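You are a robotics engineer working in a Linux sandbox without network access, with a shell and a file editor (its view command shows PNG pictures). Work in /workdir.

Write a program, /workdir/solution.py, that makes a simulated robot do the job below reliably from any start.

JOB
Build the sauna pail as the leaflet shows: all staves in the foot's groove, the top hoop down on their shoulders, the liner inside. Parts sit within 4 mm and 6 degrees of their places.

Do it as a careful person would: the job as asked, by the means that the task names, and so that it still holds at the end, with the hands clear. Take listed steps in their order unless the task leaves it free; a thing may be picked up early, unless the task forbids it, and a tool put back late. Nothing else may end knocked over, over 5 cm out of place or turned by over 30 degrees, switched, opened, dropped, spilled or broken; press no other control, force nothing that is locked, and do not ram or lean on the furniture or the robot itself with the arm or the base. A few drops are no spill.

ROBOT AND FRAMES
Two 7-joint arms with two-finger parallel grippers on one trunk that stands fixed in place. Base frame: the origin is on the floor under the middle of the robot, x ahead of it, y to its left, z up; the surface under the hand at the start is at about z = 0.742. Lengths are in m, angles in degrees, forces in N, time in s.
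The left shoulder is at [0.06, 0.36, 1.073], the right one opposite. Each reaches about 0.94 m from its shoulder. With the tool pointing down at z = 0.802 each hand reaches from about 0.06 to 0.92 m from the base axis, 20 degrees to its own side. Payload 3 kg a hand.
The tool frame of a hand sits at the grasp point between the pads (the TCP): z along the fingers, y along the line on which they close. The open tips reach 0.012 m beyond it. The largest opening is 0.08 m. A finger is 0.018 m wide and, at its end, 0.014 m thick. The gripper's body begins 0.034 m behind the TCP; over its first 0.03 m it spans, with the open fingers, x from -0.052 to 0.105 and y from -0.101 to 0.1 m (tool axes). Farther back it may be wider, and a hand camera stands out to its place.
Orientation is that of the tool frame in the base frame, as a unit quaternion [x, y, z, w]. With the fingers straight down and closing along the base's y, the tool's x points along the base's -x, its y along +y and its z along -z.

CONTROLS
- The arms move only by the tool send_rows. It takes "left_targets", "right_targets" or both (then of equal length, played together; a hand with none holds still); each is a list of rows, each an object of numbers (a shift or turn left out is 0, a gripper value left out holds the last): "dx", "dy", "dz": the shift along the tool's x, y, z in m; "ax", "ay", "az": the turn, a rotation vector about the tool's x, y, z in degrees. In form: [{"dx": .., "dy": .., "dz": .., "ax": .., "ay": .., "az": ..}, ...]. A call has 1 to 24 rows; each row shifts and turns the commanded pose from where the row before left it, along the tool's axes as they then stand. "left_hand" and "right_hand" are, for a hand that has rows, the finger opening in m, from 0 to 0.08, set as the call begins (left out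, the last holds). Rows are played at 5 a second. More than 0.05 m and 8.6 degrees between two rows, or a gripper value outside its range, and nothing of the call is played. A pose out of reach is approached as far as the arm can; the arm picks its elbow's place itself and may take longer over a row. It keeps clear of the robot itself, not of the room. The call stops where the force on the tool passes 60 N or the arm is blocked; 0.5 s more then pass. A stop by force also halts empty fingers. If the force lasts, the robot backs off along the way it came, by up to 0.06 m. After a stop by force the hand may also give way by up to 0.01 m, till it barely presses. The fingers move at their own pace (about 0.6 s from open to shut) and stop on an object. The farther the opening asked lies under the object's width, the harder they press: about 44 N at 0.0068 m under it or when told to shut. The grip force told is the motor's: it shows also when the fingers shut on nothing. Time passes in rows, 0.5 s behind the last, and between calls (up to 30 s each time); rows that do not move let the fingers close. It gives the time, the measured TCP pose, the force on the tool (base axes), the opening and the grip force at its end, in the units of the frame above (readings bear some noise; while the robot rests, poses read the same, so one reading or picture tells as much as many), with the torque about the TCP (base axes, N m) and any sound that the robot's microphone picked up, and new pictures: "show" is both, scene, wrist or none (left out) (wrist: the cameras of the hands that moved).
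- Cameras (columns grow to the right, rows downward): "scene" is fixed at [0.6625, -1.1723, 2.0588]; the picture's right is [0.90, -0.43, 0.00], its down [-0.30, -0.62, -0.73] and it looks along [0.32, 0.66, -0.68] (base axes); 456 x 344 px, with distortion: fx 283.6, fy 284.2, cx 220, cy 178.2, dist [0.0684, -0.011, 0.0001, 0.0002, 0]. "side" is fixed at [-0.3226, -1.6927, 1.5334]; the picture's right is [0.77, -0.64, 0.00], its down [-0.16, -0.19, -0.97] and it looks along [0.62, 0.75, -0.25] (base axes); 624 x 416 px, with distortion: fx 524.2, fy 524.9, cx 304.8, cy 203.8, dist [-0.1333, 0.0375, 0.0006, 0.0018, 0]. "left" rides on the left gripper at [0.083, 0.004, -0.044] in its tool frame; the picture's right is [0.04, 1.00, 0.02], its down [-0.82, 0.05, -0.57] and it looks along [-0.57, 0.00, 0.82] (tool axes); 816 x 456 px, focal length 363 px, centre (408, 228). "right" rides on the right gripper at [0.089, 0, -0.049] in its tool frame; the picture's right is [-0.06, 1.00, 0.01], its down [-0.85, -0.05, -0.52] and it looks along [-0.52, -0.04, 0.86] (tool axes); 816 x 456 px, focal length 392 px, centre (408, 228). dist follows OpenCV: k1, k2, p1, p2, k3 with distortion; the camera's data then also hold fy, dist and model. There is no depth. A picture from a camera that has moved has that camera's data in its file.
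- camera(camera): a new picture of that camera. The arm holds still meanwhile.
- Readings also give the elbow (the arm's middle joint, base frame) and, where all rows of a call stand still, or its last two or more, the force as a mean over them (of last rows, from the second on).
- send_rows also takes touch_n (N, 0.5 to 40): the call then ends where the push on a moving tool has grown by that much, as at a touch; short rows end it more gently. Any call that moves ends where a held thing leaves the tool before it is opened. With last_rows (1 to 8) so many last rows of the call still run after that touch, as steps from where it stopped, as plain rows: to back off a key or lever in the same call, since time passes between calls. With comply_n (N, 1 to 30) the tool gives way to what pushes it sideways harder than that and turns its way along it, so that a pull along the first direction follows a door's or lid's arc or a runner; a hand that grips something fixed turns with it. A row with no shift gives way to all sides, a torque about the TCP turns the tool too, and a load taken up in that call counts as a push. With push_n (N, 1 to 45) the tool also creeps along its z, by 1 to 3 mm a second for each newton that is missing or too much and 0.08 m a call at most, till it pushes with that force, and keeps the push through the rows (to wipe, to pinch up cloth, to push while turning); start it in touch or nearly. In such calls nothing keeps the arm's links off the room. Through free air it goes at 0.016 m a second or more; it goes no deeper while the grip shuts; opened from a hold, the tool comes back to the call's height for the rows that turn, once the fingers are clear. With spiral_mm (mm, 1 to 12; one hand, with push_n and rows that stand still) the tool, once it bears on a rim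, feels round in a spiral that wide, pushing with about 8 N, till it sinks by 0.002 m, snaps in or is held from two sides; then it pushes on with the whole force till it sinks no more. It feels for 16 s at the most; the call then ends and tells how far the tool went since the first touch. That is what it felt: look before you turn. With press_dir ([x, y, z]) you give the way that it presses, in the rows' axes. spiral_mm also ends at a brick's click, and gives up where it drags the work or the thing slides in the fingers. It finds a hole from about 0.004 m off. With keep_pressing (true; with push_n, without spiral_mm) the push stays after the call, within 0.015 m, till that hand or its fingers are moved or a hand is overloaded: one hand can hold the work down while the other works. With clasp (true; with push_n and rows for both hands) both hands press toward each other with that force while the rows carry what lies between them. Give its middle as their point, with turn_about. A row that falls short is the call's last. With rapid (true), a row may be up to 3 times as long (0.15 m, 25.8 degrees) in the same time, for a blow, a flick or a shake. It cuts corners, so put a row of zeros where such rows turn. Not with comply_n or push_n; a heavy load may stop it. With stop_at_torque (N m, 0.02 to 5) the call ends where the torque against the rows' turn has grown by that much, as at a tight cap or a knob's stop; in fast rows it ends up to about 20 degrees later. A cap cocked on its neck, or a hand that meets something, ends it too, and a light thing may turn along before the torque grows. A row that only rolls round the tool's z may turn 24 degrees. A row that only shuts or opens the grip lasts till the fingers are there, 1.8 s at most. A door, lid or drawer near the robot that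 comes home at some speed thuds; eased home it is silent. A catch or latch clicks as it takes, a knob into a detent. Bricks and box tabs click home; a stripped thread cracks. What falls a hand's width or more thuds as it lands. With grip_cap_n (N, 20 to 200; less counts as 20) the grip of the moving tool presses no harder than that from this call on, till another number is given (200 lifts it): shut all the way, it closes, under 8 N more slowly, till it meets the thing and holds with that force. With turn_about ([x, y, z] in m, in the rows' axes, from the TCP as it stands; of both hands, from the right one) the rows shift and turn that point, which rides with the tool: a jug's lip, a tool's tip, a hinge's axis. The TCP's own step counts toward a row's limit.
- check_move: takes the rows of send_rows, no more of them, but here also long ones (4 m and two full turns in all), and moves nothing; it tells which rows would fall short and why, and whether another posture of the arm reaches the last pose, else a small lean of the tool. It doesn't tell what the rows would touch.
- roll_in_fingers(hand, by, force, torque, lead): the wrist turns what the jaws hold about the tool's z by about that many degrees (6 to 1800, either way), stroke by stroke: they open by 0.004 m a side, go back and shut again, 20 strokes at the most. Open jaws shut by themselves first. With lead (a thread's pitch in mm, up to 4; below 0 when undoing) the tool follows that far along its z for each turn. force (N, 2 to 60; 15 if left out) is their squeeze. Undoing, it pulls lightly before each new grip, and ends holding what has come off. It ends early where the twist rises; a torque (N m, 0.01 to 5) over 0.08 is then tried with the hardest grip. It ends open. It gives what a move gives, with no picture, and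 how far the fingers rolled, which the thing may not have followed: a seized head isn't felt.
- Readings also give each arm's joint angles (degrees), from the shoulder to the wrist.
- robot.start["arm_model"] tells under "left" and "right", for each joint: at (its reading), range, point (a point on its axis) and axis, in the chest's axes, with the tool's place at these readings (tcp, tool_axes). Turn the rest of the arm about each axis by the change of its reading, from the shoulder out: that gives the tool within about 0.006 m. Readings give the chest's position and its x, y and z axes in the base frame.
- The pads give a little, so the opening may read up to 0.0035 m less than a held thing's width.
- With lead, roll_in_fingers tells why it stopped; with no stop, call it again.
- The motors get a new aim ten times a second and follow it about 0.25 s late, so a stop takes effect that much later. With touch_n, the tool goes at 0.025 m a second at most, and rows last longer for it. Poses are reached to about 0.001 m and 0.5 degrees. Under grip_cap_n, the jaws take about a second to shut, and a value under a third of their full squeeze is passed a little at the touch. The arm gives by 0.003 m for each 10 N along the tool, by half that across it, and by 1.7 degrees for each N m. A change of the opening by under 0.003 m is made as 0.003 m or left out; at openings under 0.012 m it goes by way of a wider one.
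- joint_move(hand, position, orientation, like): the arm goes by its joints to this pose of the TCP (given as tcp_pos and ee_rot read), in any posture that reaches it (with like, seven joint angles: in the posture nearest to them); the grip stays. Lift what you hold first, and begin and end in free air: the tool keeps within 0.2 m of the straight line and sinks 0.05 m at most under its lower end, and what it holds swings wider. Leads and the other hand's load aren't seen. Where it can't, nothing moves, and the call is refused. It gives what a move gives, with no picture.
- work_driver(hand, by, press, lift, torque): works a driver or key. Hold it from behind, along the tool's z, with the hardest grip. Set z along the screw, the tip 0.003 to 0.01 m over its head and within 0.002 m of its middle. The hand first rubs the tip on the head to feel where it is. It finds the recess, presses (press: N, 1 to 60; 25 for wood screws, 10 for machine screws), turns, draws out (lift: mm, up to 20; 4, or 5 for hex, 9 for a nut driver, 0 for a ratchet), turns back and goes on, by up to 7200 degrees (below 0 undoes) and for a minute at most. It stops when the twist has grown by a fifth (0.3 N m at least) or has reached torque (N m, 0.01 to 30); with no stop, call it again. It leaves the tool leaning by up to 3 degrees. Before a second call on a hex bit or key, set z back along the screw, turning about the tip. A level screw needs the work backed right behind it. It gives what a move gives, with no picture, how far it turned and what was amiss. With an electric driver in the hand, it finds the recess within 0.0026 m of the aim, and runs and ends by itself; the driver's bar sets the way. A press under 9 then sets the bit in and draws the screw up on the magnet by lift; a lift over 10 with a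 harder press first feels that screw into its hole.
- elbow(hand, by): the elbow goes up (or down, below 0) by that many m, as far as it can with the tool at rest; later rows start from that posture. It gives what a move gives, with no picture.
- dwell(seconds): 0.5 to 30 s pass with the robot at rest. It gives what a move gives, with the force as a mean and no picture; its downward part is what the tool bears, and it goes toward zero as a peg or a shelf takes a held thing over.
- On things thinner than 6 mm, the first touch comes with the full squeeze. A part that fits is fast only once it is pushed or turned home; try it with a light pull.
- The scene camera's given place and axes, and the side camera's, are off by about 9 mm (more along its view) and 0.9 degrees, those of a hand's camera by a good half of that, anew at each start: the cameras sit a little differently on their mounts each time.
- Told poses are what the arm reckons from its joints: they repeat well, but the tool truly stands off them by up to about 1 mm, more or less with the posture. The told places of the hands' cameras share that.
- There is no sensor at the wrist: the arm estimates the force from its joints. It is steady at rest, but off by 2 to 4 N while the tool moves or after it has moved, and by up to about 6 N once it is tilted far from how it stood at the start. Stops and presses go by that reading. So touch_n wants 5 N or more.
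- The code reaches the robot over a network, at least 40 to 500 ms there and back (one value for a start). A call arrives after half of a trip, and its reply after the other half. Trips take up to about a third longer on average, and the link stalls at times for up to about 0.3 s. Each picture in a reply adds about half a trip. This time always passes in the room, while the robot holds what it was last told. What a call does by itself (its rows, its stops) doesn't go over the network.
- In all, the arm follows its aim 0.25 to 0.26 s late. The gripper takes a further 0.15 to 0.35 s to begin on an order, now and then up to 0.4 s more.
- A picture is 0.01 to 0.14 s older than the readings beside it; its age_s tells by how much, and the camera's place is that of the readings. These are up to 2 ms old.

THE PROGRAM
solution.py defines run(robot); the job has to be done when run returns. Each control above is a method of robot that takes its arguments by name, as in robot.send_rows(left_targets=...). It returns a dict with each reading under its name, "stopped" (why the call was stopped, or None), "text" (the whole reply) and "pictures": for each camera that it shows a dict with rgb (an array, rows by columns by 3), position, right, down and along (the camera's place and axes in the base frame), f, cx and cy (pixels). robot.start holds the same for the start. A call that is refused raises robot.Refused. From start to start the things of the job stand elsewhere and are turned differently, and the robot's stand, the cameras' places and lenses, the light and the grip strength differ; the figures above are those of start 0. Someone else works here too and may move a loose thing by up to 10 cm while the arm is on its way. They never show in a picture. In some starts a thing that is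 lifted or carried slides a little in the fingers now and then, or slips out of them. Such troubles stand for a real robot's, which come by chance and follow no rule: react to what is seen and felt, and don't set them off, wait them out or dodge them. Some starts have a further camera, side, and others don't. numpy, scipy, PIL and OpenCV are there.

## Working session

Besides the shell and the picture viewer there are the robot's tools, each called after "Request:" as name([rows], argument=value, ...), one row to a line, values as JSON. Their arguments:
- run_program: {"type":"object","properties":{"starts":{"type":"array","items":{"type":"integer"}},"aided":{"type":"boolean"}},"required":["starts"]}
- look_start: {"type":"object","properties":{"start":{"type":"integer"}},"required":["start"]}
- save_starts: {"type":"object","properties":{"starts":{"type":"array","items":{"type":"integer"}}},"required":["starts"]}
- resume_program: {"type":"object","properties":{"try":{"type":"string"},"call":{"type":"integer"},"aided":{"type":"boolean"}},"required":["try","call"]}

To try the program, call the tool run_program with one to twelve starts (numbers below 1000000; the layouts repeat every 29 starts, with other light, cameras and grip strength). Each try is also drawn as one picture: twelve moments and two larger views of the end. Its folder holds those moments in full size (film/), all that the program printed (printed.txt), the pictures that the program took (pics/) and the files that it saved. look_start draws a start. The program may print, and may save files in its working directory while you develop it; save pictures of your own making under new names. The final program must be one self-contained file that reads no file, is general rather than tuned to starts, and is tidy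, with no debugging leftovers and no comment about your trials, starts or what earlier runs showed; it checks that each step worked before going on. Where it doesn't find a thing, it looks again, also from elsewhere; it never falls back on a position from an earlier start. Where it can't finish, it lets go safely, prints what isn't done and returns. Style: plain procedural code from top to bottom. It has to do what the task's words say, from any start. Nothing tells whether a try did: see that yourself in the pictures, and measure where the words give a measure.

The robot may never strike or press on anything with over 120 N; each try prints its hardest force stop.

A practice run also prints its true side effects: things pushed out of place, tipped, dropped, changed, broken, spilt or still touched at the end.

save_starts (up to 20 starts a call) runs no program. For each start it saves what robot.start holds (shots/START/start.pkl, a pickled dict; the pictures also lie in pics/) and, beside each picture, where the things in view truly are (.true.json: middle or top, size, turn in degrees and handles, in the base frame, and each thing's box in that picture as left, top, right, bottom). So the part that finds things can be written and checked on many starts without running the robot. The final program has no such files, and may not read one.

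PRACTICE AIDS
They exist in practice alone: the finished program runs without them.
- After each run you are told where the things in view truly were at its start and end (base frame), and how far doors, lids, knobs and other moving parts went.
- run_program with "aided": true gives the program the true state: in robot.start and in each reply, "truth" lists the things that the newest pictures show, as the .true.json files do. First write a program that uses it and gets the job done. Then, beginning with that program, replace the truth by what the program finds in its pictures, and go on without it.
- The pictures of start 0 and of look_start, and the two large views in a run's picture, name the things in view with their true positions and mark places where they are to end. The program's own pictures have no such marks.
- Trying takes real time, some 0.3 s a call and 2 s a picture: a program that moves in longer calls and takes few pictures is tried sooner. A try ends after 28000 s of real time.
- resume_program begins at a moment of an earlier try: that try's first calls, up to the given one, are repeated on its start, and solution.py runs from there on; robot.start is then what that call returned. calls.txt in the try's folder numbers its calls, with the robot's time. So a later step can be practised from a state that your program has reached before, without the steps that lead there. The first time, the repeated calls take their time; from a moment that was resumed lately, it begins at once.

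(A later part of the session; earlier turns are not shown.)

```bash
cd /workdir && ls && wc -l dev/*.py && cat dev/p1.py
```

```text
dev
dev_bak1
dev_bak2
dev_bak3
dev_bak4
dev_bak5
dev_bak6
e1.py
e2.py
e3.py
e4.py
e5.py
e6.py
e7.py
e8.py
e9.py
ed.py
fin.py
final.py
jj.py
lf.py
lg.sh
lg2.sh
lg3.sh
lib.py
m.png
m1.png
mk.sh
mon.py
pics
pv.py
rp.py
rs.py
rs2.py
runs
shots
solution.py
start0
sv.py
t1.py
t10.py
t11.py
t12.py
t13.py
t14.py
t15.py
t16.py
t17.py
t18.py
t19.py
t2.py
t20.py
t21.py
t22.py
t23.py
t3.py
t30.py
t31.py
t32.py
t33.py
t34.py
t35.py
t36.py
t37.py
t38.py
t39.py
t4.py
t40.py
t41.py
t42.py
t43.py
t44.py
t45.py
t5.py
t50.py
t51.py
t52.py
t6.py
t7.py
t8.py
t9.py
tr.py
ut.py
z.png
    53 dev/ba.py
    50 dev/explore1.py
    76 dev/explore2.py
     9 dev/g1.py
    34 dev/g2.py
   248 dev/p1.py
   147 dev/p2.py
    67 dev/p3.py
   130 dev/p4.py
   340 dev/p45.py
   225 dev/p5.py
   347 dev/p6.py
   400 dev/p7.py
    28 dev/rect.py
    29 dev/x1.py
   117 dev/x2.py
    79 dev/x3.py
    14 dev/x4.py
    15 dev/x5.py
    10 dev/x6.py
    57 dev/z.py
  2475 total
"""Build the staved sauna pail: handle stave, seven staves, top hoop, liner."""
from itertools import product

import cv2
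import numpy as np
from scipy.spatial import ConvexHull, cKDTree
from scipy.spatial.transform import Rotation

# The leaflet's order. Slot 0 is the far side of the foot; the others follow clockwise, seen from above.
STEPS = [("handle", 0)] + [("stave", slot) for slot in (1, 2, 3, 4, 7, 6, 5)] + [("hoop", None), ("liner", None)]
STAVES = ("stave", "handle")
KIT = {"stave": 8, "hoop": 1, "liner": 1}

HANDS = ("right", "left")
SIDE = {"left": 1.0, "right": -1.0}
OTHER = {"left": "right", "right": "left"}
UPPER_ARM, FOREARM, WRIST_OFFSET, HAND_LENGTH = 0.3266, 0.3928, 0.088, 0.2073
BENCH_HEIGHT = 0.742
TRAVEL_HEIGHT = 0.225                                   # of the tool over the board
FINGER_ROOM, RELEASE_ROOM = 0.016, 0.010                # how much wider than a part the fingers open
CLEAR, SURE, FOUND, STILL_THERE = 0.68, 0.6, 0.5, 0.35  # shares of a part's edges that the pictures confirm
FALLEN = 8                                              # degrees of tilt from which a stave no longer stands
STOPOVER_COST = 5
SEARCH_ROUNDS = ((1.5, 0.0025), (1.0, 0.002), (0.6, 0.0015), (0.35, 0.001), (0.2, 0.0008))

MM = 0.001
UP = np.array([0.0, 0.0, 1.0])
inv = np.linalg.inv
norm = np.linalg.norm


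# ---------------------------------------------------------------- poses (4 x 4 matrices)

def frame(rotation, place):
    pose = np.eye(4)
    pose[:3, :3] = rotation
    pose[:3, 3] = place
    return pose


def shift(x, y, z):
    return frame(np.eye(3), (x, y, z))


def turn(axis, degrees):
    i, j = {"x": (1, 2), "y": (2, 0), "z": (0, 1)}[axis]
    pose = np.eye(4)
    pose[i, i] = pose[j, j] = np.cos(np.radians(degrees))
    pose[j, i] = np.sin(np.radians(degrees))
    pose[i, j] = -pose[j, i]
    return pose


def raised(pose, height):
    return shift(0, 0, height) @ pose


def drawn_back(pose, distance):
    """A tool pose moved as steeply upward as the pads can slide along what lies between them."""
    return shift(*distance * square_to(pose[:3, 1], UP)) @ pose


def apply(pose, points):
    return np.asarray(points) @ pose[:3, :3].T + pose[:3, 3]


def from_vector(vector):
    return frame(Rotation.from_rotvec(vector[3:]).as_matrix(), vector[:3])


def to_vector(pose):
    return np.r_[pose[:3, 3], Rotation.from_matrix(pose[:3, :3]).as_rotvec()]


def difference(first, second):
    """Distance in m and angle in degrees between two poses."""
    vector = to_vector(inv(first) @ second)
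    return norm(vector[:3]), np.degrees(norm(vector[3:]))


def angle_between(first, second):
    return np.degrees(np.arccos(np.clip(first @ second, -1, 1)))


def tilt_of(pose):
    return angle_between(pose[:3, 2], UP)


def unit(vectors):
    return vectors / np.maximum(norm(vectors, axis=-1, keepdims=True), 1e-12)


def square_to(axis, vector):
    """The direction nearest to the vector that is at right angles to the axis."""
    return unit(vector - (vector @ axis) * axis)


# ---------------------------------------------------------------- the arms

def shoulder(hand):
    return np.array([0.06, 0.36 * SIDE[hand], 1.073])


def tool_pose(place, heading, lean=(0.0, 0.0)):
    """Fingers down, turned by heading (0: camera toward the robot), then leaned about a level axis."""
    leaned = from_vector(np.r_[place, np.radians(lean), 0.0])
    return leaned @ turn("z", heading) @ turn("y", 180)


def middle_heading(hand, place):
    """The tool's heading at this place with the wrist in the middle of its roll."""
    out = place - shoulder(hand)
    return np.degrees(np.arctan2(out[1], out[0])) - 45 * SIDE[hand]


def tool_numbers(hand, pose):
    """The inverse of tool_pose, with the heading on the branch that the wrist can reach."""
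    axis = np.cross(-UP, pose[:3, 2])
    lean = unit(axis) * np.arctan2(norm(axis), -pose[2, 2])
    level = Rotation.from_rotvec(-lean).as_matrix() @ pose[:3, :3]
    middle = middle_heading(hand, pose[:3, 3])
    heading = np.degrees(np.arctan2(-level[1, 0], -level[0, 0]))
    return np.r_[pose[:3, 3], middle + (heading - middle + 180) % 360 - 180, np.degrees(lean[:2])]


def wrist_of(hand, pose):
    """With the elbow up: the wrist's middle in the tool frame, and the forearm's direction in the base frame."""
    along = pose[:3, 2]
    flange = pose[:3, 3] - HAND_LENGTH * along - shoulder(hand)
    wrist = flange - WRIST_OFFSET * square_to(along, flange)
    length = norm(wrist)
    bend = np.arccos(np.clip((length ** 2 + FOREARM ** 2 - UPPER_ARM ** 2) / (2 * length * FOREARM), -1, 1)) + 0.21
    forearm = unit(np.cos(bend) * wrist / length - np.sin(bend) * square_to(wrist / length, UP))
    return -HAND_LENGTH * UP - WRIST_OFFSET * square_to(along, forearm) @ pose[:3, :3], forearm


def spare_reach(hand, pose):
    """What is left at this pose of the arm's length (m), of the wrist's roll and of its bend and twist (degrees)."""
    wrist, forearm = wrist_of(hand, pose)
    roll = np.degrees(np.arctan2(-wrist[1], wrist[0])) - 45 * SIDE[hand]
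    bend = angle_between(forearm, pose[:3, 2])
    twist = angle_between(square_to(forearm, pose[:3, 2]), square_to(forearm, -UP))
    return (UPPER_ARM + FOREARM - norm(apply(pose, wrist) - shoulder(hand)), 164 - abs((roll + 180) % 360 - 180),
            min(bend, 135 - twist))


def note_reply(job, reply):
    """Keep the readings, with each tool's pose corrected by what its camera has measured of arm and fingers."""
    job["reply"] = reply
    for hand in HANDS:
        told = frame(Rotation.from_quat(reply[hand + "_ee_rot"]).as_matrix(), reply[hand + "_tcp_pos"])
        job["tool"][hand] = job["error"][hand] @ told @ job["fingers"][hand]


def command(job, control, **arguments):
    """Call one of the robot's controls. False if it was refused or stopped."""
    try:
        note_reply(job, getattr(job["robot"], control)(**arguments))
    except job["robot"].Refused as refusal:
        log('REFUSED',control,refusal)
        print("The robot refused a call:", refusal)
        return False
    return not job["reply"]["stopped"]


def between(hand, start, goals, step, degrees):
    """Poses along straight legs through the goals, at most a step and so many degrees apart."""
    poses = [start]
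    here = tool_numbers(hand, start)
    for goal in goals:
        there = tool_numbers(hand, goal)
        change = there - here
        count = int(max(1, np.ceil(norm(change[:3]) / step), np.ceil((abs(change[3]) + norm(change[4:])) / degrees)))
        for numbers in np.linspace(here, there, count + 1)[1:]:
            poses.append(tool_pose(numbers[:3], numbers[3], numbers[4:]))
        here = there
    return np.array(poses)


def as_rows(poses):
    rows = []
    for before, after in zip(poses, poses[1:]):
        vector = to_vector(inv(before) @ after)
        values = np.r_[vector[:3], np.degrees(vector[3:])]
        rows.append(dict(zip(("dx", "dy", "dz", "ax", "ay", "az"), map(float, values))))
    return rows


def move(job, hand, goals, step=0.04, degrees=8.0, opening=None, loaded=False, **options):
    """Play straight legs through the goals. False if the arm was stopped or fell short.

    Rows count from the commanded pose, which is not told. It is kept in job["aim"] and drawn
    toward the measured pose, except where the hand may be loaded and so stands off it.
    """
    rows = as_rows(between(hand, job["aim"][hand], goals, step, degrees) @ inv(job["fingers"][hand]))
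    if opening is not None:
        options[hand + "_hand"] = float(np.clip(opening, 0, 0.08))
    for first in range(0, len(rows), 24):
        if not command(job, "send_rows", **{hand + "_targets": rows[first:first + 24]}, **options):
            job["aim"][hand] = job["tool"][hand]
            return False
    lag = to_vector(inv(goals[-1]) @ job["tool"][hand])
    arrived = norm(lag[:3]) < (0.012 if loaded else 0.005) and norm(lag[3:]) < 0.05
    share = 0.0 if loaded and arrived else 0.3 if norm(lag[:3]) < 0.0013 and arrived else 1.0
    job["aim"][hand] = goals[-1] @ from_vector(share * lag)
    return arrived


def set_fingers(job, hand, opening):
    command(job, "send_rows", **{hand + "_targets": [{"dz": 0.0}], hand + "_hand": float(np.clip(opening, 0, 0.08))})
    return job["reply"][hand + "_gripper_width"]


def raise_elbow(job, hand):
    """The elbow wanders aside where the wrist nears a limit; bring it up again."""
    if 45 < abs(job["reply"][hand + "_joint angles"][2]) < 135:
        log('elbow',job['reply'][hand+'_joint angles'])
        command(job, "elbow", hand=hand, by=0.2)
        log('elbow',job['reply'][hand+'_joint angles'])
        job["aim"][hand] = job["tool"][hand]


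def unwind_shoulder(job, hand):
    """The first and third joints can turn half round against each other, which leaves them near their stops."""
    joints = np.array(job["reply"][hand + "_joint angles"])
    if abs(joints[2]) > 100:
        joints[:3] -= (180 * np.sign(joints[0]), 2 * joints[1], 180 * np.sign(joints[2]))
        command(job, "joint_move", hand=hand, position=job["reply"][hand + "_tcp_pos"],
                orientation=job["reply"][hand + "_ee_rot"], like=joints.tolist())
        log('UNWIND',joints,job['reply'][hand+'_joint angles'])
        job["aim"][hand] = job["tool"][hand]


def within_reach(hand, pose, height):
    """This pose at the given height, drawn toward the shoulder and rolled back as far as needed."""
    numbers = tool_numbers(hand, pose)
    numbers[2] = height
    for _ in range(200):
        pose = tool_pose(numbers[:3], numbers[3], numbers[4:])
        length, roll, _ = spare_reach(hand, pose)
        if length < 0.008:
            numbers[:2] -= 0.003 * unit((numbers[:3] - shoulder(hand))[:2])
        elif roll < 0:
            numbers[3] += 2 * np.sign(middle_heading(hand, numbers[:3]) - numbers[3])
        else:
            break
    return pose
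```

```bash
cd /workdir && cat dev/p7.py
```

```text
# ---------------------------------------------------------------- moving a part

def misfit(job, part, seat):
    """How far a part is from a seat: the offset of its middle (m), its greatest rise (m) and its angle (degrees)."""
    offset = inv(seat) @ part["pose"]
    shape = SHAPES[part["kind"]]
    points = job["scale"] * np.vstack([shape["middle"], *shape["corners"]])
    moved = apply(offset, points) - points
    return moved[0], moved[:, 2].max(), tilt_of(offset) if part["kind"] == "liner" else difference(seat, part["pose"])[1]


def nearest_seat(job, part, slot):
    return max(seats(job, part["kind"], slot), key=lambda seat: seat[:3, 0] @ part["pose"][:3, 0])


def occupant(job, kind, slot):
    """The part that has entered this seat, even if it is not fully down, or None."""
    for part in job["things"]:
        if part["kind"] == kind:
            offset, high, angle = misfit(job, part, nearest_seat(job, part, slot))
            if norm(offset[:2]) < 0.008 and angle < 12 and -0.005 < high < {"hoop": 0.03, "liner": 0.05}.get(kind, 0.024):
                return part
    return None


def loose_parts(job):
    fitted = [job["foot"]] + [occupant(job, *step) for step in STEPS]
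    return [thing for thing in job["things"] if not among(thing, fitted)]


def take_hold(job, part, grip):
    """Grip the part, looking twice on the way whether it is still there."""
    hand, grasp = grip["hand"], part["pose"] @ grip["pose"]
    take_turn(job, hand)
    travel(job, hand, drawn_back(grasp, 0.08), opening=grip["width"] + FINGER_ROOM)
    views = observe(job, [hand], job["held"])
    if not all_in_place(job, views) or not move(job, hand, [drawn_back(grasp, way) for way in (0.08, 0.045)], step=0.025):
        return False
    views += observe(job, [hand], job["held"])
    if not all_in_place(job, views[1:]) or lies_reversed(job, views, part):
        return False
    room = (0.7, 0.7) if has_fallen(part) else ((0.7, 0.7, 0.3), (0.1, 0.1, 0.7))
    fit(job, views, [part], [leeway(part, *room)], (4, 3, 2), others(job, part))
    if support(job, views, part, others(job, part))[0] < SURE:
        track(job, views, part, (8, 3, 0.7), (0.3, 0.3, 5))
    log('target',np.array(support(job, views, part, others(job, part)))); true(job,part,'before grasp')
    planned, grasp = grasp, part["pose"] @ grip["pose"]
    if difference(planned, grasp)[0] > (0.008 if job["held"] else 0.003):
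        return False
    move(job, hand, [drawn_back(grasp, 0.04), grasp], step=0.005, touch_n=8)
    if difference(job["tool"][hand], grasp)[0] < 0.004:
        hold = inv(grip["held"]) @ grip["pose"] @ inv(job["tool"][hand]) @ part["pose"]
        hold[1, 3] = inv(grip["held"])[1, 3]
        if abs(set_fingers(job, hand, 0.0) - grip["width"]) < 0.004 and holding(job, hand):
            job["held"], part["hold"] = part, hold
            return True
    lose(job, part)
    return False


def let_go(job, grip):
    hand = grip["hand"]
    if job["held"] or job["reply"][hand + "_grip_force"] > 5:
        set_fingers(job, hand, max(grip["width"], job["reply"][hand + "_gripper_width"]) + RELEASE_ROOM)
    draw_back(job, hand)


def hand_over(job, plan):
    """Offer the held stave and let the other hand take it. Whichever hand is left empty goes aside."""
    part, giver = plan["part"], plan["first grip"]["hand"]
    if not (carry(job, giver, part, plan["offer"]) and bear(job, giver, part, [plan["offer"] @ inv(part["hold"])])
            and see_held(job, giver, part)):
        return False
    taken = take_hold(job, part, plan["grip"])
    grip = plan["first grip"] if taken else plan["grip"]
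    set_fingers(job, grip["hand"], grip["width"] + FINGER_ROOM)
    move(job, grip["hand"], [job["aim"][grip["hand"]] @ shift(0, 0, -0.08)], step=0.01)
    park(job, grip["hand"])
    return taken


def holding(job, hand):
    """Whether there is something between this hand's shut fingers."""
    return job["reply"][hand + "_gripper_width"] > 0.001


def bear(job, hand, part, goals, **options):
    """Move with a part in the fingers. False if the move did not end as planned."""
    arrived = move(job, hand, goals, **options)
    part["pose"] = job["tool"][hand] @ part["hold"]
    return arrived and holding(job, hand)


def track_held(job, views, part, tool):
    """Find a part in the fingers of this tool, in which it may have slid down and turned, and give its support."""
    depth, twist = (0.034, 0.4) if part["kind"] in STAVES else (0.013, 1.0)
    part["pose"], scene = tool @ part["hold"], without(job, part)
    quality = track(scene, views, part, (2.5, 0.6, 2.5), (1.5, 3, twist), inv(part["hold"]))
    for attempt, slide in product(range(3), np.arange(0, depth, 0.003)):
        if attempt == 0 or quality < SURE:
            trial = {**part, "pose": drawn_back(tool, -slide) @ part["hold"]}
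            score = track(scene, views, trial, (3, 0.6, 3), (3 + 3 * attempt, 7, twist), inv(trial["pose"]) @ tool)
            if score > quality + 0.03:
                quality, part["pose"] = score, trial["pose"]
    return quality


def see_held(job, hand, part):
    """Measure how the part sits in the fingers now."""
    views = observe(job, HANDS, part)
    tool = views[HANDS.index(hand)]["pose"]
    quality = track_held(job, views, part, tool)
    log('held',round(quality,2),vec(inv(tool)@part['pose']@inv(part['hold'])),*[np.array(support(job,[v],part,others(job,part))) for v in views])
    true(job,part,'held, seen')
    if quality > STILL_THERE:
        part["hold"] = inv(tool) @ part["pose"]
    return quality > STILL_THERE and holding(job, hand)


def carry(job, hand, part, goal):
    """Lift the part over all that is on the way, and bring it above the goal."""
    start, end = job["aim"][hand], goal @ inv(part["hold"])
    cloud, way = surroundings(job, part), np.linspace(part["pose"][:2, 3], goal[:2, 3], 30)
    below = cKDTree(way).query(cloud[:, :2])[0] < (0.06 if part["kind"] in STAVES and not has_fallen(part) else 0.2)
    hang = max(start[2, 3] - cloud_of(job, part)[:, 2].min(), end[2, 3] - goal[2, 3])
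    height = max(cloud[below, 2].max(initial=0) + hang + 0.03, aloft(job, hand, start)[2, 3], aloft(job, hand, end)[2, 3])
    lift = [raised(start, 0.09)] if height > start[2, 3] + 0.09 else []
    return bear(job, hand, part, lift + [within_reach(hand, start, height), within_reach(hand, end, height)])


def release_cost(job, hand, part, goal):
    """The cost of letting the part go at the goal, held as it now is."""
    opening = job["reply"][hand + "_gripper_width"] + RELEASE_ROOM
    return pose_cost(job, hand, release_pose(job, part, goal) @ inv(part["hold"]), opening, surroundings(job, part), 0.3 * MM)


def centre(job, hand, part, goal):
    """The liner has play in the pail: ease it off the floor and bring it to the middle."""
    lift = 0.0015
    for _ in range(4):
        offset = goal[:2, :2] @ misfit(job, part, goal)[0][:2]
        if norm(offset) > 0.0006:
            bear(job, hand, part, [shift(*-0.8 * offset, lift) @ job["aim"][hand]], loaded=True)
            lift = 0.0
        log('centre',offset*1e3)


def put_in(job, hand, part, goal):
    """Bring the part to the mouth of its seat, a little aside of what it has to pass, and feel it down."""
    far = job["foot"]["pose"][:3, 1]
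    aside, mouth, enough = {"hoop": (0.01 * far, 0.033, 0.021), "liner": (-0.005 * far, 0.095, 0.004)}.get(
        part["kind"], (-0.005 * goal[:3, 1], 0.032, 0.004))
    if on_board(job, goal):
        aside, mouth, enough = 0 * far, 0.02, 0.004
    close = on_board(job, goal) and np.less(difference(part["pose"], goal), (0.04, 20)).all()
    if not ((close or carry(job, hand, part, shift(*aside) @ goal)) and see_held(job, hand, part)):
        return False
    if release_cost(job, hand, part, goal) == np.inf:
        return False
    if close:
        mouth = np.clip(part["pose"][2, 3] - goal[2, 3], 0.008, mouth)
    for nudge in ((0, 0), (0, 1.3), (0, -1.3), (1.3, 0.5), (-1.3, 0.5), (0, 2.6), (0, -2.6)):
        above = shift(*aside) @ raised(goal, mouth) @ inv(part["hold"])
        if job["aim"][hand][2, 3] > above[2, 3] + 0.03:
            bear(job, hand, part, [raised(above, min(0.085, job["aim"][hand][2, 3] - above[2, 3]))], step=0.02)
        if not bear(job, hand, part, [above], step=0.005, touch_n=8) or not see_held(job, hand, part):
            return False
        seat = goal @ shift(nudge[0] * MM, nudge[1] * MM, 0) @ inv(part["hold"])
        bear(job, hand, part, [raised(seat, mouth - 0.002)], step=0.002, degrees=1.0)
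        if bear(job, hand, part, [raised(seat, 0.005)], step=0.003, touch_n=7, loaded=True):
            bear(job, hand, part, [raised(seat, -0.005)], step=0.001, touch_n=6, loaded=True)
        if not holding(job, hand):
            return False
        log('depth',nudge,round((part["pose"][2, 3] - goal[2, 3])*1e3,1))
        if part["pose"][2, 3] - goal[2, 3] < enough:
            if part["kind"] == "liner":
                centre(job, hand, part, goal)
            return True
        bear(job, hand, part, [raised(seat, mouth)], step=0.01)
    return False


def draw_back(job, hand):
    if job["aim"][hand][2, 3] < aloft(job, hand, job["aim"][hand])[2, 3] - 0.03:
        move(job, hand, [drawn_back(job["aim"][hand], 0.04)], step=0.01)
        move(job, hand, [aloft(job, hand, job["aim"][hand])])


def see_at_rest(job, part):
    """See where a part has come to rest that the hand has just left."""
    if settles(job, observe(job, HANDS, part), part) < FOUND:
        lose(job, part)


def put_down(job, hand, part, origin):
    """Bring a part that could not be fitted back to its place or to a free one; failing that, lower it till it touches."""
    place = min([origin] + free_places(job, part),
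                key=lambda pose: release_cost(job, hand, part, pose) + STOPOVER_COST * (pose is not origin))
    log('PUT DOWN',vec(inv(job['board'])@place))
    if not put_in(job, hand, part, place) and holding(job, hand):
        lowest = within_reach(hand, job["aim"][hand], job["board"][2, 3] + 0.015)
        bear(job, hand, part, [lowest], step=0.004, touch_n=7, loaded=True)


def lift_out(job, hand, part):
    """Lift the part off its place. False if the grip goes slack or closes further, as it does when the part slides."""
    width = job["reply"][hand + "_gripper_width"]
    lifted = bear(job, hand, part, [drawn_back(job["aim"][hand], 0.03)], step=0.01)
    closed = width - job["reply"][hand + "_gripper_width"]
    return lifted and job["reply"][hand + "_grip_force"] > 5 and closed < max(0.08 * width, 0.0005)


def transfer(job, plan):
    """Carry out a plan. Whatever happens, the hands end empty and high, and the part seen or noted as lost."""
    part, grip, origin = plan["part"], plan.get("first grip", plan["grip"]), plan["part"]["pose"]
    part["presses"] = 0
    going = take_hold(job, part, grip) and lift_out(job, grip["hand"], part)
    if going and "offer" in plan:
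        going = hand_over(job, plan)
        grip = plan["grip"] if going else grip
    if not (going and put_in(job, grip["hand"], part, plan["goal"])):
        log('FAILED',holding(job,grip['hand']))
        job["failed grips"].append(grip["name"])
        if job["held"] and holding(job, grip["hand"]):
            put_down(job, grip["hand"], part, origin)
    let_go(job, grip)
    if job["held"]:
        job["held"] = None
        see_at_rest(job, part)


def approach(job, hand, pose):
    """Bring the shut fingertips to just above a pose."""
    take_turn(job, hand)
    travel(job, hand, pose, opening=0.0)
    move(job, hand, [raised(pose, 0.02)], step=0.025)
    return observe(job, [hand])


def drag(job, plan):
    """Slide a lying stave along the planned way, but only so far that the fingertips stay on it should it catch."""
    hand, part, way = plan["hand"], plan["part"], plan["way"] * min(1, 0.035 / norm(plan["way"]))
    views = approach(job, hand, plan["pose"])
    if all_in_place(job, views) and not lies_reversed(job, views, part):
        job["drags"].append(plan)
        move(job, hand, [raised(plan["pose"], -0.008)], step=0.002, touch_n=7, loaded=True)
        start = job["aim"][hand]
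        move(job, hand, 3 * [start] + [shift(*way) @ start], step=0.004, push_n=9, touch_n=22, loaded=True)
        part["pose"] = shift(*(job["tool"][hand] - start)[:2, 3], 0) @ part["pose"]
        lose(job, part)
    draw_back(job, hand)


def push(job, plan):
    """Lower the shut fingertips behind a fallen stave and shove it gently along the planned way."""
    hand, part = plan["hand"], plan["part"]
    views = approach(job, hand, raised(plan["pose"], 0.04))
    if all_in_place(job, views) and not lies_reversed(job, views, part):
        job["drags"].append(plan)
        move(job, hand, [plan["pose"], shift(*plan["way"]) @ plan["pose"]], step=0.004, touch_n=9)
        part["pose"] = shift(*0.7 * (job["tool"][hand] - plan["pose"])[:2, 3], 0) @ part["pose"]
        lose(job, part)
    draw_back(job, hand)


def press_down(job, part, seat):
    """Press once with shut fingers where the part stands high, harder with each try."""
    part["presses"] = part.get("presses", 0) + 1
    plan = plan_press(job, part, seat)
    if plan is None:
        return
    hand, seated, offset, name = plan
    force = min(40, 12 + 3 * part["presses"])
    if part["kind"] == "hoop" and offset[2] > 0.009:
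        # Until the hoop is flush with the staves' tips, the fingers can stand squarely on it.
        seated, offset = shift(*0.006 * unit((seat - seated)[:2, 3]), 0.006) @ seated, offset - 0.006 * UP
    start = shift(*offset) @ raised(seated, 0.004)
    approach(job, hand, start)
    if move(job, hand, [start], step=0.004, touch_n=10):
        move(job, hand, [seated, raised(seated, -0.001 - 0.0003 * force)], step=0.001, touch_n=force, loaded=True)
    else:
        job["failed grips"].append(name)
    log('press',hand,force,offset*1e3,vec(inv(job['board'])@seated)[:3],tool_numbers(hand,seated)[3:],'end',(job['tool'][hand]-seated)[:3,3]*1e3,job['reply'][hand+'_wrist_force'])
    draw_back(job, hand)
    see_at_rest(job, part)


# ---------------------------------------------------------------- the job

def is_fitted(job, kind, slot):
    """Whether the seat is filled. A corner that stands a little high is worth a few presses, but not many."""
    part = occupant(job, kind, slot)
    if part is None:
        return False
    offset, high, angle = misfit(job, part, nearest_seat(job, part, slot))
    allowed = (0.0018 if kind == "hoop" else 0.003) + 0.0002 * part.get("presses", 0)
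    return norm(offset) < (0.0028 if kind == "liner" else 0.0035) and angle < 5 and high < allowed


def open_steps(job):
    return [step for step in STEPS if not is_fitted(job, *step)]


def inspect(job):
    """Measure all fitted parts again, from all sides."""
    views = look_around(job, raised(job["foot"]["pose"], 0.07)[:3, 3])
    all_in_place(job, views)
    for step in STEPS:
        part = occupant(job, *step)
        if part and track(job, views, part, (0.7, 0.7, 2), (1, 1, 0.5), middle_of(job, part["kind"])) < STILL_THERE:
            lose(job, part)
        if part: log('inspect',step,np.array(support(job,views,part,others(job,part))),mis(job,part,nearest_seat(job,part,step[1]))); true(job,part,'inspect')


def work_free(job, staves):
    """Slide or shove one of these fallen staves toward where a hand fits around it. False if there is no way to."""
    for height in (50, 25, 75):
        plan = cheapest(plan_drag(job, part, height) for part in staves)
        if plan:
            log('DRAG',height,plan['hand'],plan['way']@job['board'][:3,:3]*1e3,round(plan['cost'],1),tool_numbers(plan['hand'],plan['pose']))
            drag(job, plan)
            return True
    plan = cheapest(plan_push(job, part) for part in staves)
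    if plan:
        log('DRAG PUSH',plan['hand'],plan['way']@job['board'][:3,:3]*1e3,round(plan['cost'],1),tool_numbers(plan['hand'],plan['pose']))
        push(job, plan)
    return plan is not None


def work_on(job, kind, slot):
    """Do the next thing toward filling this seat. False if there is no way to."""
    part = occupant(job, kind, slot)
    if part and part.get("presses", 0) < {"hoop": 12, "liner": 0}.get(kind, 3):
        mark(job,'press',None,None)
        press_down(job, part, nearest_seat(job, part, slot))
        log('misfit',mis(job,part,nearest_seat(job,part,slot)))
        return True
    parts = [part] if part else [loose for loose in loose_parts(job) if loose["kind"] == kind]
    plan = plan_step(job, parts, kind, slot)
    mark(job,kind,slot,plan)
    if plan:
        transfer(job, plan)
        log('misfit',mis(job,plan['part'],plan['goal']))
        return True
    return len(job["drags"]) < 20 and work_free(job, list(filter(has_fallen, parts)))


def look_afresh(job):
    """With no way forward, doubt what was taken for fallen staves, and settle for less clear sightings elsewhere."""
    for part in filter(has_fallen, loose_parts(job)):
        job["dead ends"].append(cloud_of(job, part).mean(0))
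        lose(job, part)
    inspect(job)
    find_missing(job, FOUND)


def build(job):
    """Follow the leaflet, inspecting the pail before the hoop goes on, before the liner goes in, and at the end."""
    inspected, stuck = set(), 0
    find_missing(job)
    for _ in range(80):
        steps, losses = open_steps(job), len(job["lost"])
        if len(steps) in {0, 1, 2} - inspected:
            mark(job,'inspect',None,None)
            inspected.add(len(steps))
            inspect(job)
        elif not steps or stuck > 2:
            return
        elif work_on(job, *steps[0]):
            inspected.discard(0)
            if steps[0][0] != "hoop" and occupant(job, *steps[0]) and not is_fitted(job, *steps[0]):
                inspect(job)
        else:
            stuck += 1
            look_afresh(job)
        if len(job["lost"]) > losses:
            mark(job,'search',None,None)
            find_missing(job)


def run(robot):
    job = {"robot": robot, "tool": {}, "mount": {}, "parked": set(), "scale": 1.0,
           "error": {hand: np.eye(4) for hand in HANDS}, "fingers": {hand: np.eye(4) for hand in HANDS},
           "held": None, "lost": [], "failed grips": [], "drags": [], "dead ends": [], "random": np.random.default_rng(0)}
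    JOB.append(job)
    note_reply(job, robot.start)
    job["aim"] = dict(job["tool"])
    if not find_kit(job):
        print("Nothing is done: the pail's foot was not found.")
        return
    log('scale',job['scale'],[vec(inv(m['told'])@m['pose']) for m in job['mount'].values()])
    build(job)
    mark(job,'end',None,None)
    log('OPEN',open_steps(job))
    for hand in sorted(set(HANDS) - job["parked"]):
        park(job, hand)
    left = [kind if slot is None else f"{kind} in slot {slot}" for kind, slot in open_steps(job)]
    print("Not fitted: " + ", ".join(left) if left else "The pail is built.")
```

```bash
cd /workdir && cat dev/p6.py
```

```text
# ---------------------------------------------------------------- choosing hand and grip

def stave_seat(job, slot):
    return job["foot"]["pose"] @ turn("z", 180 - 45 * slot) @ kit_shift(job, 0, -GROOVE_RADIUS, GROOVE_FLOOR)


def seats(job, kind, slot):
    """The poses in which a part counts as fitted."""
    if kind in STAVES:
        return [stave_seat(job, slot)]
    height, step = (GROOVE_FLOOR + SHOULDER, 45) if kind == "hoop" else (DISC_TOP, 30)
    return [job["foot"]["pose"] @ turn("z", yaw) @ kit_shift(job, 0, 0, height) for yaw in range(0, 360, step)]


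def leaning_seats(job, slot):
    """For a seat just out of reach: the stave in the groove's mouth, leaning inward along its neighbour's edge."""
    mouth, away = stave_seat(job, slot) @ kit_shift(job, 0, 0, 15), np.sign(slot - 4.5) * 0.414 * (slot > 0)
    return [mouth @ turn("x", -tilt) @ turn("y", away * tilt) for tilt in (2, 3, 4, 5, 6)]


def tips_at(spot, heading, lean):
    """The tool pose, leaned about its closing line, that brings the lowest edge of the fingertips to the spot's height."""
    drop = 12 * np.cos(np.radians(lean)) + 9 * abs(np.sin(np.radians(lean)))
    return spot @ shift(0, 0, drop * MM) @ turn("z", heading) @ turn("y", 180 + lean)


def top_grips(job, part, heading, lean):
    """Grips from above, each as pose, width (mm) and cost.

    Staves are held by their faces, best below the shoulder, or by their edges; hoop and liner by the wall.
    """
    kind, cost = part["kind"], (lean / 20) ** 2
    if kind == "stave":
        faces = [(tips_at(kit_shift(job, x, y, z), heading, lean), width, cost + extra + (x / 13) ** 2)
                 for y, z, width, extra in ((0, 69, 9.8, 0), (1.2, 85, 7.4, 1.2)) for x in (0, -7, 7, -13, 13, -19, 19, -24, 24)]
        edge = kit_shift(job, 0, -2.5, SHOULDER) @ turn("z", heading + 90)
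        return faces + [(tips_at(edge @ shift(back * MM * np.sin(np.radians(lean)), 0, 0), 0, lean), 57, cost + 1.2 + back / 5)
                        for back in (5, 10)]
    if kind == "handle":
        return [(tips_at(kit_shift(job, 0, 1, 138), heading, lean), 6.1, cost),
                (tips_at(kit_shift(job, 0, 1, 147), heading + 90, lean), 36.4, cost + 2)]
    if kind == "hoop":
        spot, wall = kit_shift(job, 0, HOOP_RADIUS, HOOP_TOP - 10), 2.2
    else:
        spot, wall = kit_shift(job, 0, LINER_RADIUS, LINER_TOP - 13) @ turn("x", -LINER_TAPER), 4
    return [(tips_at(turn("z", yaw) @ spot, heading, lean), wall, 3 * cost) for yaw in range(0, 360, 45)]


def side_grips(job, part, heading, lean):
    """A fallen stave is held by its long edges, with the fingertips just short of its underside."""
    upper = np.sign(part["pose"][2, 1])
    spots = {z: kit_shift(job, 0, -3.9 * upper, z) @ turn("x", -90 * upper) for z in range(15, 76, 10)}
    return [(tips_at(spot, heading + 90, lean), 57.5, ((z - 47) / 20) ** 2 + (lean / 15) ** 2) for z, spot in spots.items()]


def cocked(pose, degrees):
    """A grip on the wall of hoop or liner with the fingers leaning inward, for more reach. Shutting, they tip the part up."""
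    outward = np.sign(pose[:2, 1] @ pose[:2, 3])
    return pose @ shift(0, 0, 0.009) @ turn("x", outward * degrees) @ shift(0, 0, -0.009 - degrees / 20 * MM)


def grips(job, part, family=top_grips, hands=HANDS):
    """Ways to hold a part: the hand, the tool's pose in the part's frame as taken and as held, the width and a cost."""
    leans = (0, -8, 8, -15, 15, -20, 20, -25, 25, -30, 30, -35, 35, -42, 42, -50, 50, -58, 58)
    own, options = job["scale"] * SHAPES[part["kind"]]["cloud"], []
    for hand, heading, lean in product(hands, (0, 180), leans):
        cocks = [0] if part["kind"] in STAVES or abs(lean) not in (0, 15, 30) else (0, 12, 20, 26)
        for index, (pose, width, cost) in enumerate(family(job, part, heading, lean)):
            name = (part["kind"], hand, heading, width, lean, index)
            cost += sum(1.0 * (failed == name) + 0.5 * (failed[:4] == name[:4]) for failed in job["failed grips"])
            if distance_to_boxes(gripper_boxes(job, hand, 0.0)[6:], apply(inv(pose), own)) > 5 * MM:
                options += [{"hand": hand, "pose": cocked(pose, cock), "held": pose, "width": width * MM * job["scale"],
                             "name": name, "cost": cost + cock / 2} for cock in cocks]
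    return options


def has_fallen(part):
    return part["kind"] in STAVES and tilt_of(part["pose"]) > FALLEN


def distance_to_boxes(boxes, points):
    """The least distance from the points to the boxes, up to 10 mm."""
    points = points[points[:, 2] < 0.022]
    points = points[((points > boxes[:, 0].min(0) - 0.01) & (points < boxes[:, 1].max(0) + 0.01)).all(1)]
    gaps = np.maximum(np.maximum(boxes[:, None, 0] - points, points - boxes[:, None, 1]), 0)
    return np.sqrt((gaps ** 2).sum(2).min(initial=0.01 ** 2))


def surroundings(job, part):
    return np.vstack([cloud_of(job, thing) for thing in others(job, part)])


def pose_cost(job, hand, pose, opening, cloud, margin=2.5 * MM):
    """How near a tool pose and the rise from it come to the arm's limits, the cloud, the board and the leaflet."""
    if tilt_of(pose) < 115:
        return np.inf
    length, roll, bend = np.min([spare_reach(hand, raised(pose, height)) for height in (0, 0.125)], axis=0)
    if length < margin or roll < 4000 * margin or bend < 3000 * margin:
        return np.inf
    boxes = arm_boxes(job, hand, pose, opening)
    corners = apply(pose, corners_of(boxes))
    _, depths, heights = apply(inv(job["board"]), corners).transpose(2, 0, 1)
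    gap = min(((0.14 - depths) * 0.88 + heights * 0.48).min(), heights[2:].min())
    if gap < margin or (heights[:2] + BOARD_THICKNESS * MM * off_board(job, corners[:2], 8)).min() < margin - 0.004:
        return np.inf
    gap = min(gap, distance_to_boxes(boxes, apply(inv(pose), cloud)))
    if gap < margin:
        return np.inf
    stretch = max(0, 0.03 - length) * 60 + max(0, 0.006 - length) * 1000
    return stretch + max(0, 25 - roll) / 15 + max(0, 25 - bend) / 10 + max(0, 0.008 - gap) * 500


def on_board(job, pose):
    """Whether a part's pose is outside the foot."""
    return norm((pose - job["foot"]["pose"])[:2, 3]) > 0.08


def release_pose(job, part, goal):
    """The hoop is let go on the staves' tips, since no finger fits inside it farther down."""
    return raised(goal, 0.025) if part["kind"] == "hoop" and not on_board(job, goal) else goal


def grip_costs(job, options, part, poses, wanted=True, releasing=False):
    """The cost of each wanted grip (columns) with the part in each of the poses (rows)."""
    cloud, costs = surroundings(job, part), np.full((len(poses), len(options)), np.inf)
    for row, column in np.argwhere(np.broadcast_to(wanted, costs.shape)):
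        grip = options[column]
        pose, room = (grip["held"], RELEASE_ROOM) if releasing else (grip["pose"], FINGER_ROOM)
        costs[row, column] = pose_cost(job, grip["hand"], poses[row] @ pose, grip["width"] + room, cloud)
    return costs


def taking_costs(job, options, part, pose):
    return grip_costs(job, options, part, [pose])[0] + [grip["cost"] for grip in options]


def free_places(job, part):
    """Upright poses on the board with room to set the part down."""
    tree = cKDTree(surroundings(job, part)[:, :2])
    if part["kind"] in STAVES:
        spots, yaws = [(0, -125), (60, -125), (220, -110), (230, -20), (300, -90), (300, 0)], range(0, 360, 45)
    else:
        spots, yaws = product((250, 290), (-85, -20, 40)), (0, 22)
    spots = sorted({(side * x, y) for x, y in spots for side in (-1, 1)}, key=norm)
    poses = [job["board"] @ kit_shift(job, x, y, 0) @ turn("z", yaw) for x, y in spots for yaw in yaws]
    return [pose for pose in poses if tree.query(cloud_of(job, {**part, "pose": pose})[:, :2])[0].min() > 0.012]


def place_cost(job, part, place):
    """A stave is best stood where it would neither leave the board nor meet another stave if it toppled."""
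    if part["kind"] not in STAVES or not on_board(job, place):
        return 0.0
    neighbours = [apply(inv(place), other["pose"][:3, 3]) for other in loose_parts(job)
                  if other is not part and other["kind"] in STAVES]
    hits = any(abs(x) < 0.06 and abs(y) < 0.12 for x, y, _ in neighbours)
    return 1.5 * hits + 2.0 * off_board(job, apply(place, [(0, -0.06, 0), (0, 0.06, 0)])).any()


def plan_route(job, parts, goals, places, giver=None):
    """The cheapest transfer of one of the parts to a goal, or to a place for a change of grip on the way; or None.

    The giver, if any, is the grip in which one hand offers the part.
    """
    options, scene = grips(job, parts[0]), job
    own = np.array([grip["cost"] for grip in options])
    if giver:
        scene = without(job, None, {"kind": "hand", "pose": parts[0]["pose"] @ giver["pose"]})
    wanted = [not giver or grip["hand"] != giver["hand"] for grip in options]
    taking = np.vstack([grip_costs(scene, options, part, [part["pose"]], wanted) for part in parts])
    if not goals or not np.isfinite(taking).any():
        return None
    wanted = np.array([[grip["width"] < 0.045 or on_board(job, goal) for grip in options] for goal in goals])
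    fitting = grip_costs(job, options, parts[0], [release_pose(job, parts[0], goal) for goal in goals], wanted, True)
    fitting += [[place_cost(job, parts[0], goal)] for goal in goals]
    first, second = own + taking.min(0), own + fitting.min(0)
    index = np.argmin(first + second - own)
    cost, goal = (first + second - own)[index], goals[fitting[:, index].argmin()]
    for place in places:
        extra = STOPOVER_COST + place_cost(job, parts[0], place)
        wanted = np.minimum(first + second.min(), second + first.min()) + extra < cost
        if wanted.any():
            resting = grip_costs(job, options, parts[0], [place], wanted)[0]
            total = (first + resting).min() + (second + resting).min() + extra
            if total < cost:
                cost, goal, index = total, place, np.argmin(first + resting)
    if cost == np.inf:
        return None
    return {"part": parts[taking[:, index].argmin()], "grip": options[index], "goal": goal, "cost": cost}


def without(job, thing, *added):
    """The job with a scene that is only imagined."""
    return {**job, "things": [other for other in job["things"] if other is not thing] + list(added)}


def offers(job, part, hand):
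    """Poses between the arms in which a stave, held from its upper side, points its top up toward the other hand."""
    upper, middle = np.sign(part["pose"][2, 1]), shift(0.62, 0, job["board"][2, 3] + 0.29)
    facing = turn("z", 90 - 90 * upper * SIDE[hand]) @ kit_shift(job, 0, 0, -50)
    return [middle @ turn("z", yaw) @ turn("x", SIDE[hand] * tilt) @ facing
            for yaw in (0, -20, 20, -40, 40) for tilt in (45, 35, 55)]


def plan_handover(job, part, giver, goals, places):
    """A transfer that begins with this hand lifting a fallen stave by its edges and offering it to the other; or None."""
    options, poses, plans = grips(job, part, side_grips, [giver]), offers(job, part, giver), []
    taking = taking_costs(job, options, part, part["pose"])
    costs = taking + grip_costs(job, options, part, poses, np.isfinite(taking))
    for index in np.argsort(costs.min(0))[:4]:
        grip, offered, cost = options[index], {**part, "pose": poses[costs[:, index].argmin()]}, costs[:, index].min()
        plan = plan_route(without(job, part, offered), [offered], goals, places, grip) if cost < np.inf else None
        if plan:
            plans.append({**plan, "part": part, "first grip": grip, "offer": offered["pose"],
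                          "cost": cost + STOPOVER_COST + plan["cost"]})
    return cheapest(plans)


def cheapest(plans):
    return min(filter(None, plans), key=lambda plan: plan["cost"], default=None)


def plan_transfer(job, parts, goals, places):
    handovers = [plan_handover(job, parts[0], giver, goals, places) for giver in HANDS if has_fallen(parts[0])]
    return cheapest([plan_route(job, parts, goals, places)] + handovers)


def by_urgency(job, parts):
    """Groups of parts to try in turn: fallen staves, one that could hardly be taken once the pail stands, those around it."""
    fallen = [[part] for part in sorted(filter(has_fallen, parts), key=lambda part: -cloud_of(job, part)[:, 2].mean())]
    standing = [part for part in parts if not has_fallen(part)]
    built = {**job, "things": [job["foot"]] + [{"kind": kind, "pose": stave_seat(job, slot)} for kind, slot in STEPS[:8]]}
    options = grips(job, standing[0]) if standing else []
    for part in standing:
        if part["kind"] == "stave" and taking_costs(built, options, part, part["pose"]).min() > 9:
            return fallen + [[other] for other in sorted(standing, key=lambda other: difference(other["pose"], part["pose"])[0])]
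    return fallen + [standing] if standing else fallen


def plan_step(job, parts, kind, slot):
    """The next transfer toward this seat; at need, one that sets aside a part that is in the way. None if there is none."""
    groups = by_urgency(job, parts)
    for goals in [seats(job, kind, slot)] + ([[seat] for seat in leaning_seats(job, slot)] if slot in (0, 1, 6, 7) else []):
        for group in groups:
            plan = plan_transfer(job, group, goals, free_places(job, group[0]))
            if plan:
                return plan
        for blocker, part in product(loose_parts(job), parts):
            if blocker["kind"] != kind and difference(blocker["pose"], part["pose"])[0] < 0.2:
                places = [pose for pose in free_places(job, blocker) if difference(pose, part["pose"])[0] > 0.18]
                if plan_transfer(without(job, blocker), [part], goals, free_places(job, part)):
                    plan = plan_transfer(job, [blocker], places, [])
                    if plan:
                        return plan
    return None


def in_vain(job, spot, direction):
    """The cost of pulling at a spot in a direction in which that was tried before."""
    count = sum(norm(spot - tried["spot"]) < 0.015 and direction @ unit(tried["way"]) > 0.9 for tried in job["drags"])
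    return 8 * count if count < 2 else np.inf


def drag_cost(job, part, spot, direction):
    """A stave slides best lengthwise, unless its shoulder can catch on what it lies on."""
    along = direction @ part["pose"][:3, 2]
    catches = part["pose"][2, 1] > 0 and along > 0.3
    return 5 * np.sqrt(max(0, 1 - along ** 2)) + 4 * catches + in_vain(job, spot, direction)


def touches(job, spot, leans):
    """Ways to put the shut fingertips on a spot: hand, pose and cost."""
    return [(hand, tips_at(shift(*spot), board_heading(job) + heading, lean), (lean / 15) ** 2)
            for hand, heading, lean in product(HANDS, range(0, 360, 30), leans)]


def plan_drag(job, part, height):
    """A way to slide a lying stave to where a hand fits around it, with the shut fingertips so many mm up its face; or None."""
    if abs(part["pose"][2, 1]) < 0.8:
        return None
    spot = (part["pose"] @ kit_shift(job, 0, 4.9 * np.sign(part["pose"][2, 1]), height))[:3, 3]
    options = [grip for grip in grips(job, part, side_grips) if grip["cost"] < 4]
    cloud, tools, plans = surroundings(job, part), touches(job, spot, (0, -15, 15, -30, 30)), []
    tree, own = cKDTree(cloud), cloud_of(job, part) + 0.005 * UP
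    for angle in (0, 15, 30, 60, 90, 120, 150, 165, 180, 195, 210, 240, 270, 300, 330, 345):
        direction, costs = apply(turn("z", angle), square_to(UP, part["pose"][:3, 2])), np.zeros(len(tools))
        ways = np.outer(np.arange(0, 0.25, 0.015), direction)
        touching = [np.isfinite(tree.query(own + way, distance_upper_bound=3 * MM)[0]).sum() for way in ways]
        for way, count in zip(ways, touching):
            for index in np.flatnonzero(np.isfinite(costs)):
                hand, pose, cost = tools[index]
                costs[index] = max(costs[index], cost + pose_cost(job, hand, shift(*way) @ pose, 0.0, cloud))
            cost = costs.min() + drag_cost(job, part, spot, direction) + 15 * norm(way)
            if count > touching[0] + 3 or off_board(job, spot + way, -20) > off_board(job, spot, -20) or cost == np.inf:
                break
            cost += taking_costs(job, options, part, shift(*way) @ part["pose"]).min()
            if cost < np.inf and way.any():
                hand, pose, _ = tools[costs.argmin()]
                plans.append({"part": part, "hand": hand, "pose": pose, "spot": spot, "way": way, "cost": cost})
    return cheapest(plans)


def plan_push(job, part):
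    """A short shove with the side of the shut fingertips that moves a fallen stave toward more room; or None."""
    cloud, own, plans = surroundings(job, part), cloud_of(job, part), []
    tree, middle, both = cKDTree(cloud), own.mean(0), np.vstack([cloud, own])
    for angle, aside in product(range(0, 360, 30), (0, -0.006, 0.006)):
        direction = apply(turn("z", angle), square_to(UP, part["pose"][:3, 2]))
        gaps = np.array([tree.query(own + 0.005 * UP + length * direction)[0] for length in (0, 0.01, 0.02, 0.035)])
        if (gaps[1:, own @ direction > (own @ direction).max() - 0.015] < 3 * MM).sum() > 3:
            continue
        line = middle + aside * np.cross(UP, direction) - MM * UP
        behind = (line - own[norm(np.cross(own - line, direction), axis=1) < 0.008]) @ direction
        spot, way = line - (behind.max(initial=0) + 0.022) * direction, 0.05 * direction
        extra = 40 * np.exp(-gaps / 0.01).mean() + in_vain(job, spot, direction) + 10 * off_board(job, middle + way, -20)
        for hand, pose, cost in touches(job, spot, (0, -20, 20, -35, 35, -45, 45)):
            pose = shift(*-0.012 * pose[:2, 2], 0) @ pose
            cost += extra + pose_cost(job, hand, pose, 0.0, both)
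            for share in (0.3, 0.6, 1) if cost < np.inf else ():
                cost += pose_cost(job, hand, shift(*share * way) @ pose, 0.0, cloud) / 3
            if cost < np.inf:
                plans.append({"part": part, "hand": hand, "pose": pose, "spot": spot, "way": way, "cost": cost})
    return cheapest(plans)


def press_spots(job, kind):
    """Where the shut fingertips may bear on a part, in its frame. On the hoop they pass outside the staves' tips."""
    if kind in STAVES:
        return [kit_shift(job, 0, 2, STAVE_TOP if kind == "stave" else HANDLE_TOP) @ turn("z", yaw) for yaw in range(0, 180, 30)]
    return [turn("z", yaw) @ kit_shift(job, 0, 68.8, HOOP_TOP) @ shift(0, 0.014, 0) for yaw in range(0, 360, 45)]


def plan_press(job, part, seat):
    """A hand and its pose on the seated part, at a spot where the part now stands high, that spot's offset and name; or None."""
    best, limit, cloud = None, np.inf, surroundings(job, part)
    for index, spot in enumerate(press_spots(job, part["kind"])):
        offset = (part["pose"] @ spot - seat @ spot)[:3, 3]
        for hand, heading, lean in product(HANDS, (0, 180), (0, -8, 8, -15, 15, -22, 22, -30, 30, -38, 38)):
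            pose, cost = tips_at(seat @ spot, heading, lean), (lean / 30) ** 2 - offset[2] / MM
            name = ("press", part["kind"], hand, heading, index)
            cost += 2 * job["failed grips"].count(name)
            if cost < limit:
                cost += 0.5 * pose_cost(job, hand, raised(pose, 0.008), 0.0, cloud)
            if cost < limit:
                best, limit = (hand, pose, offset, name), cost
    return best
```

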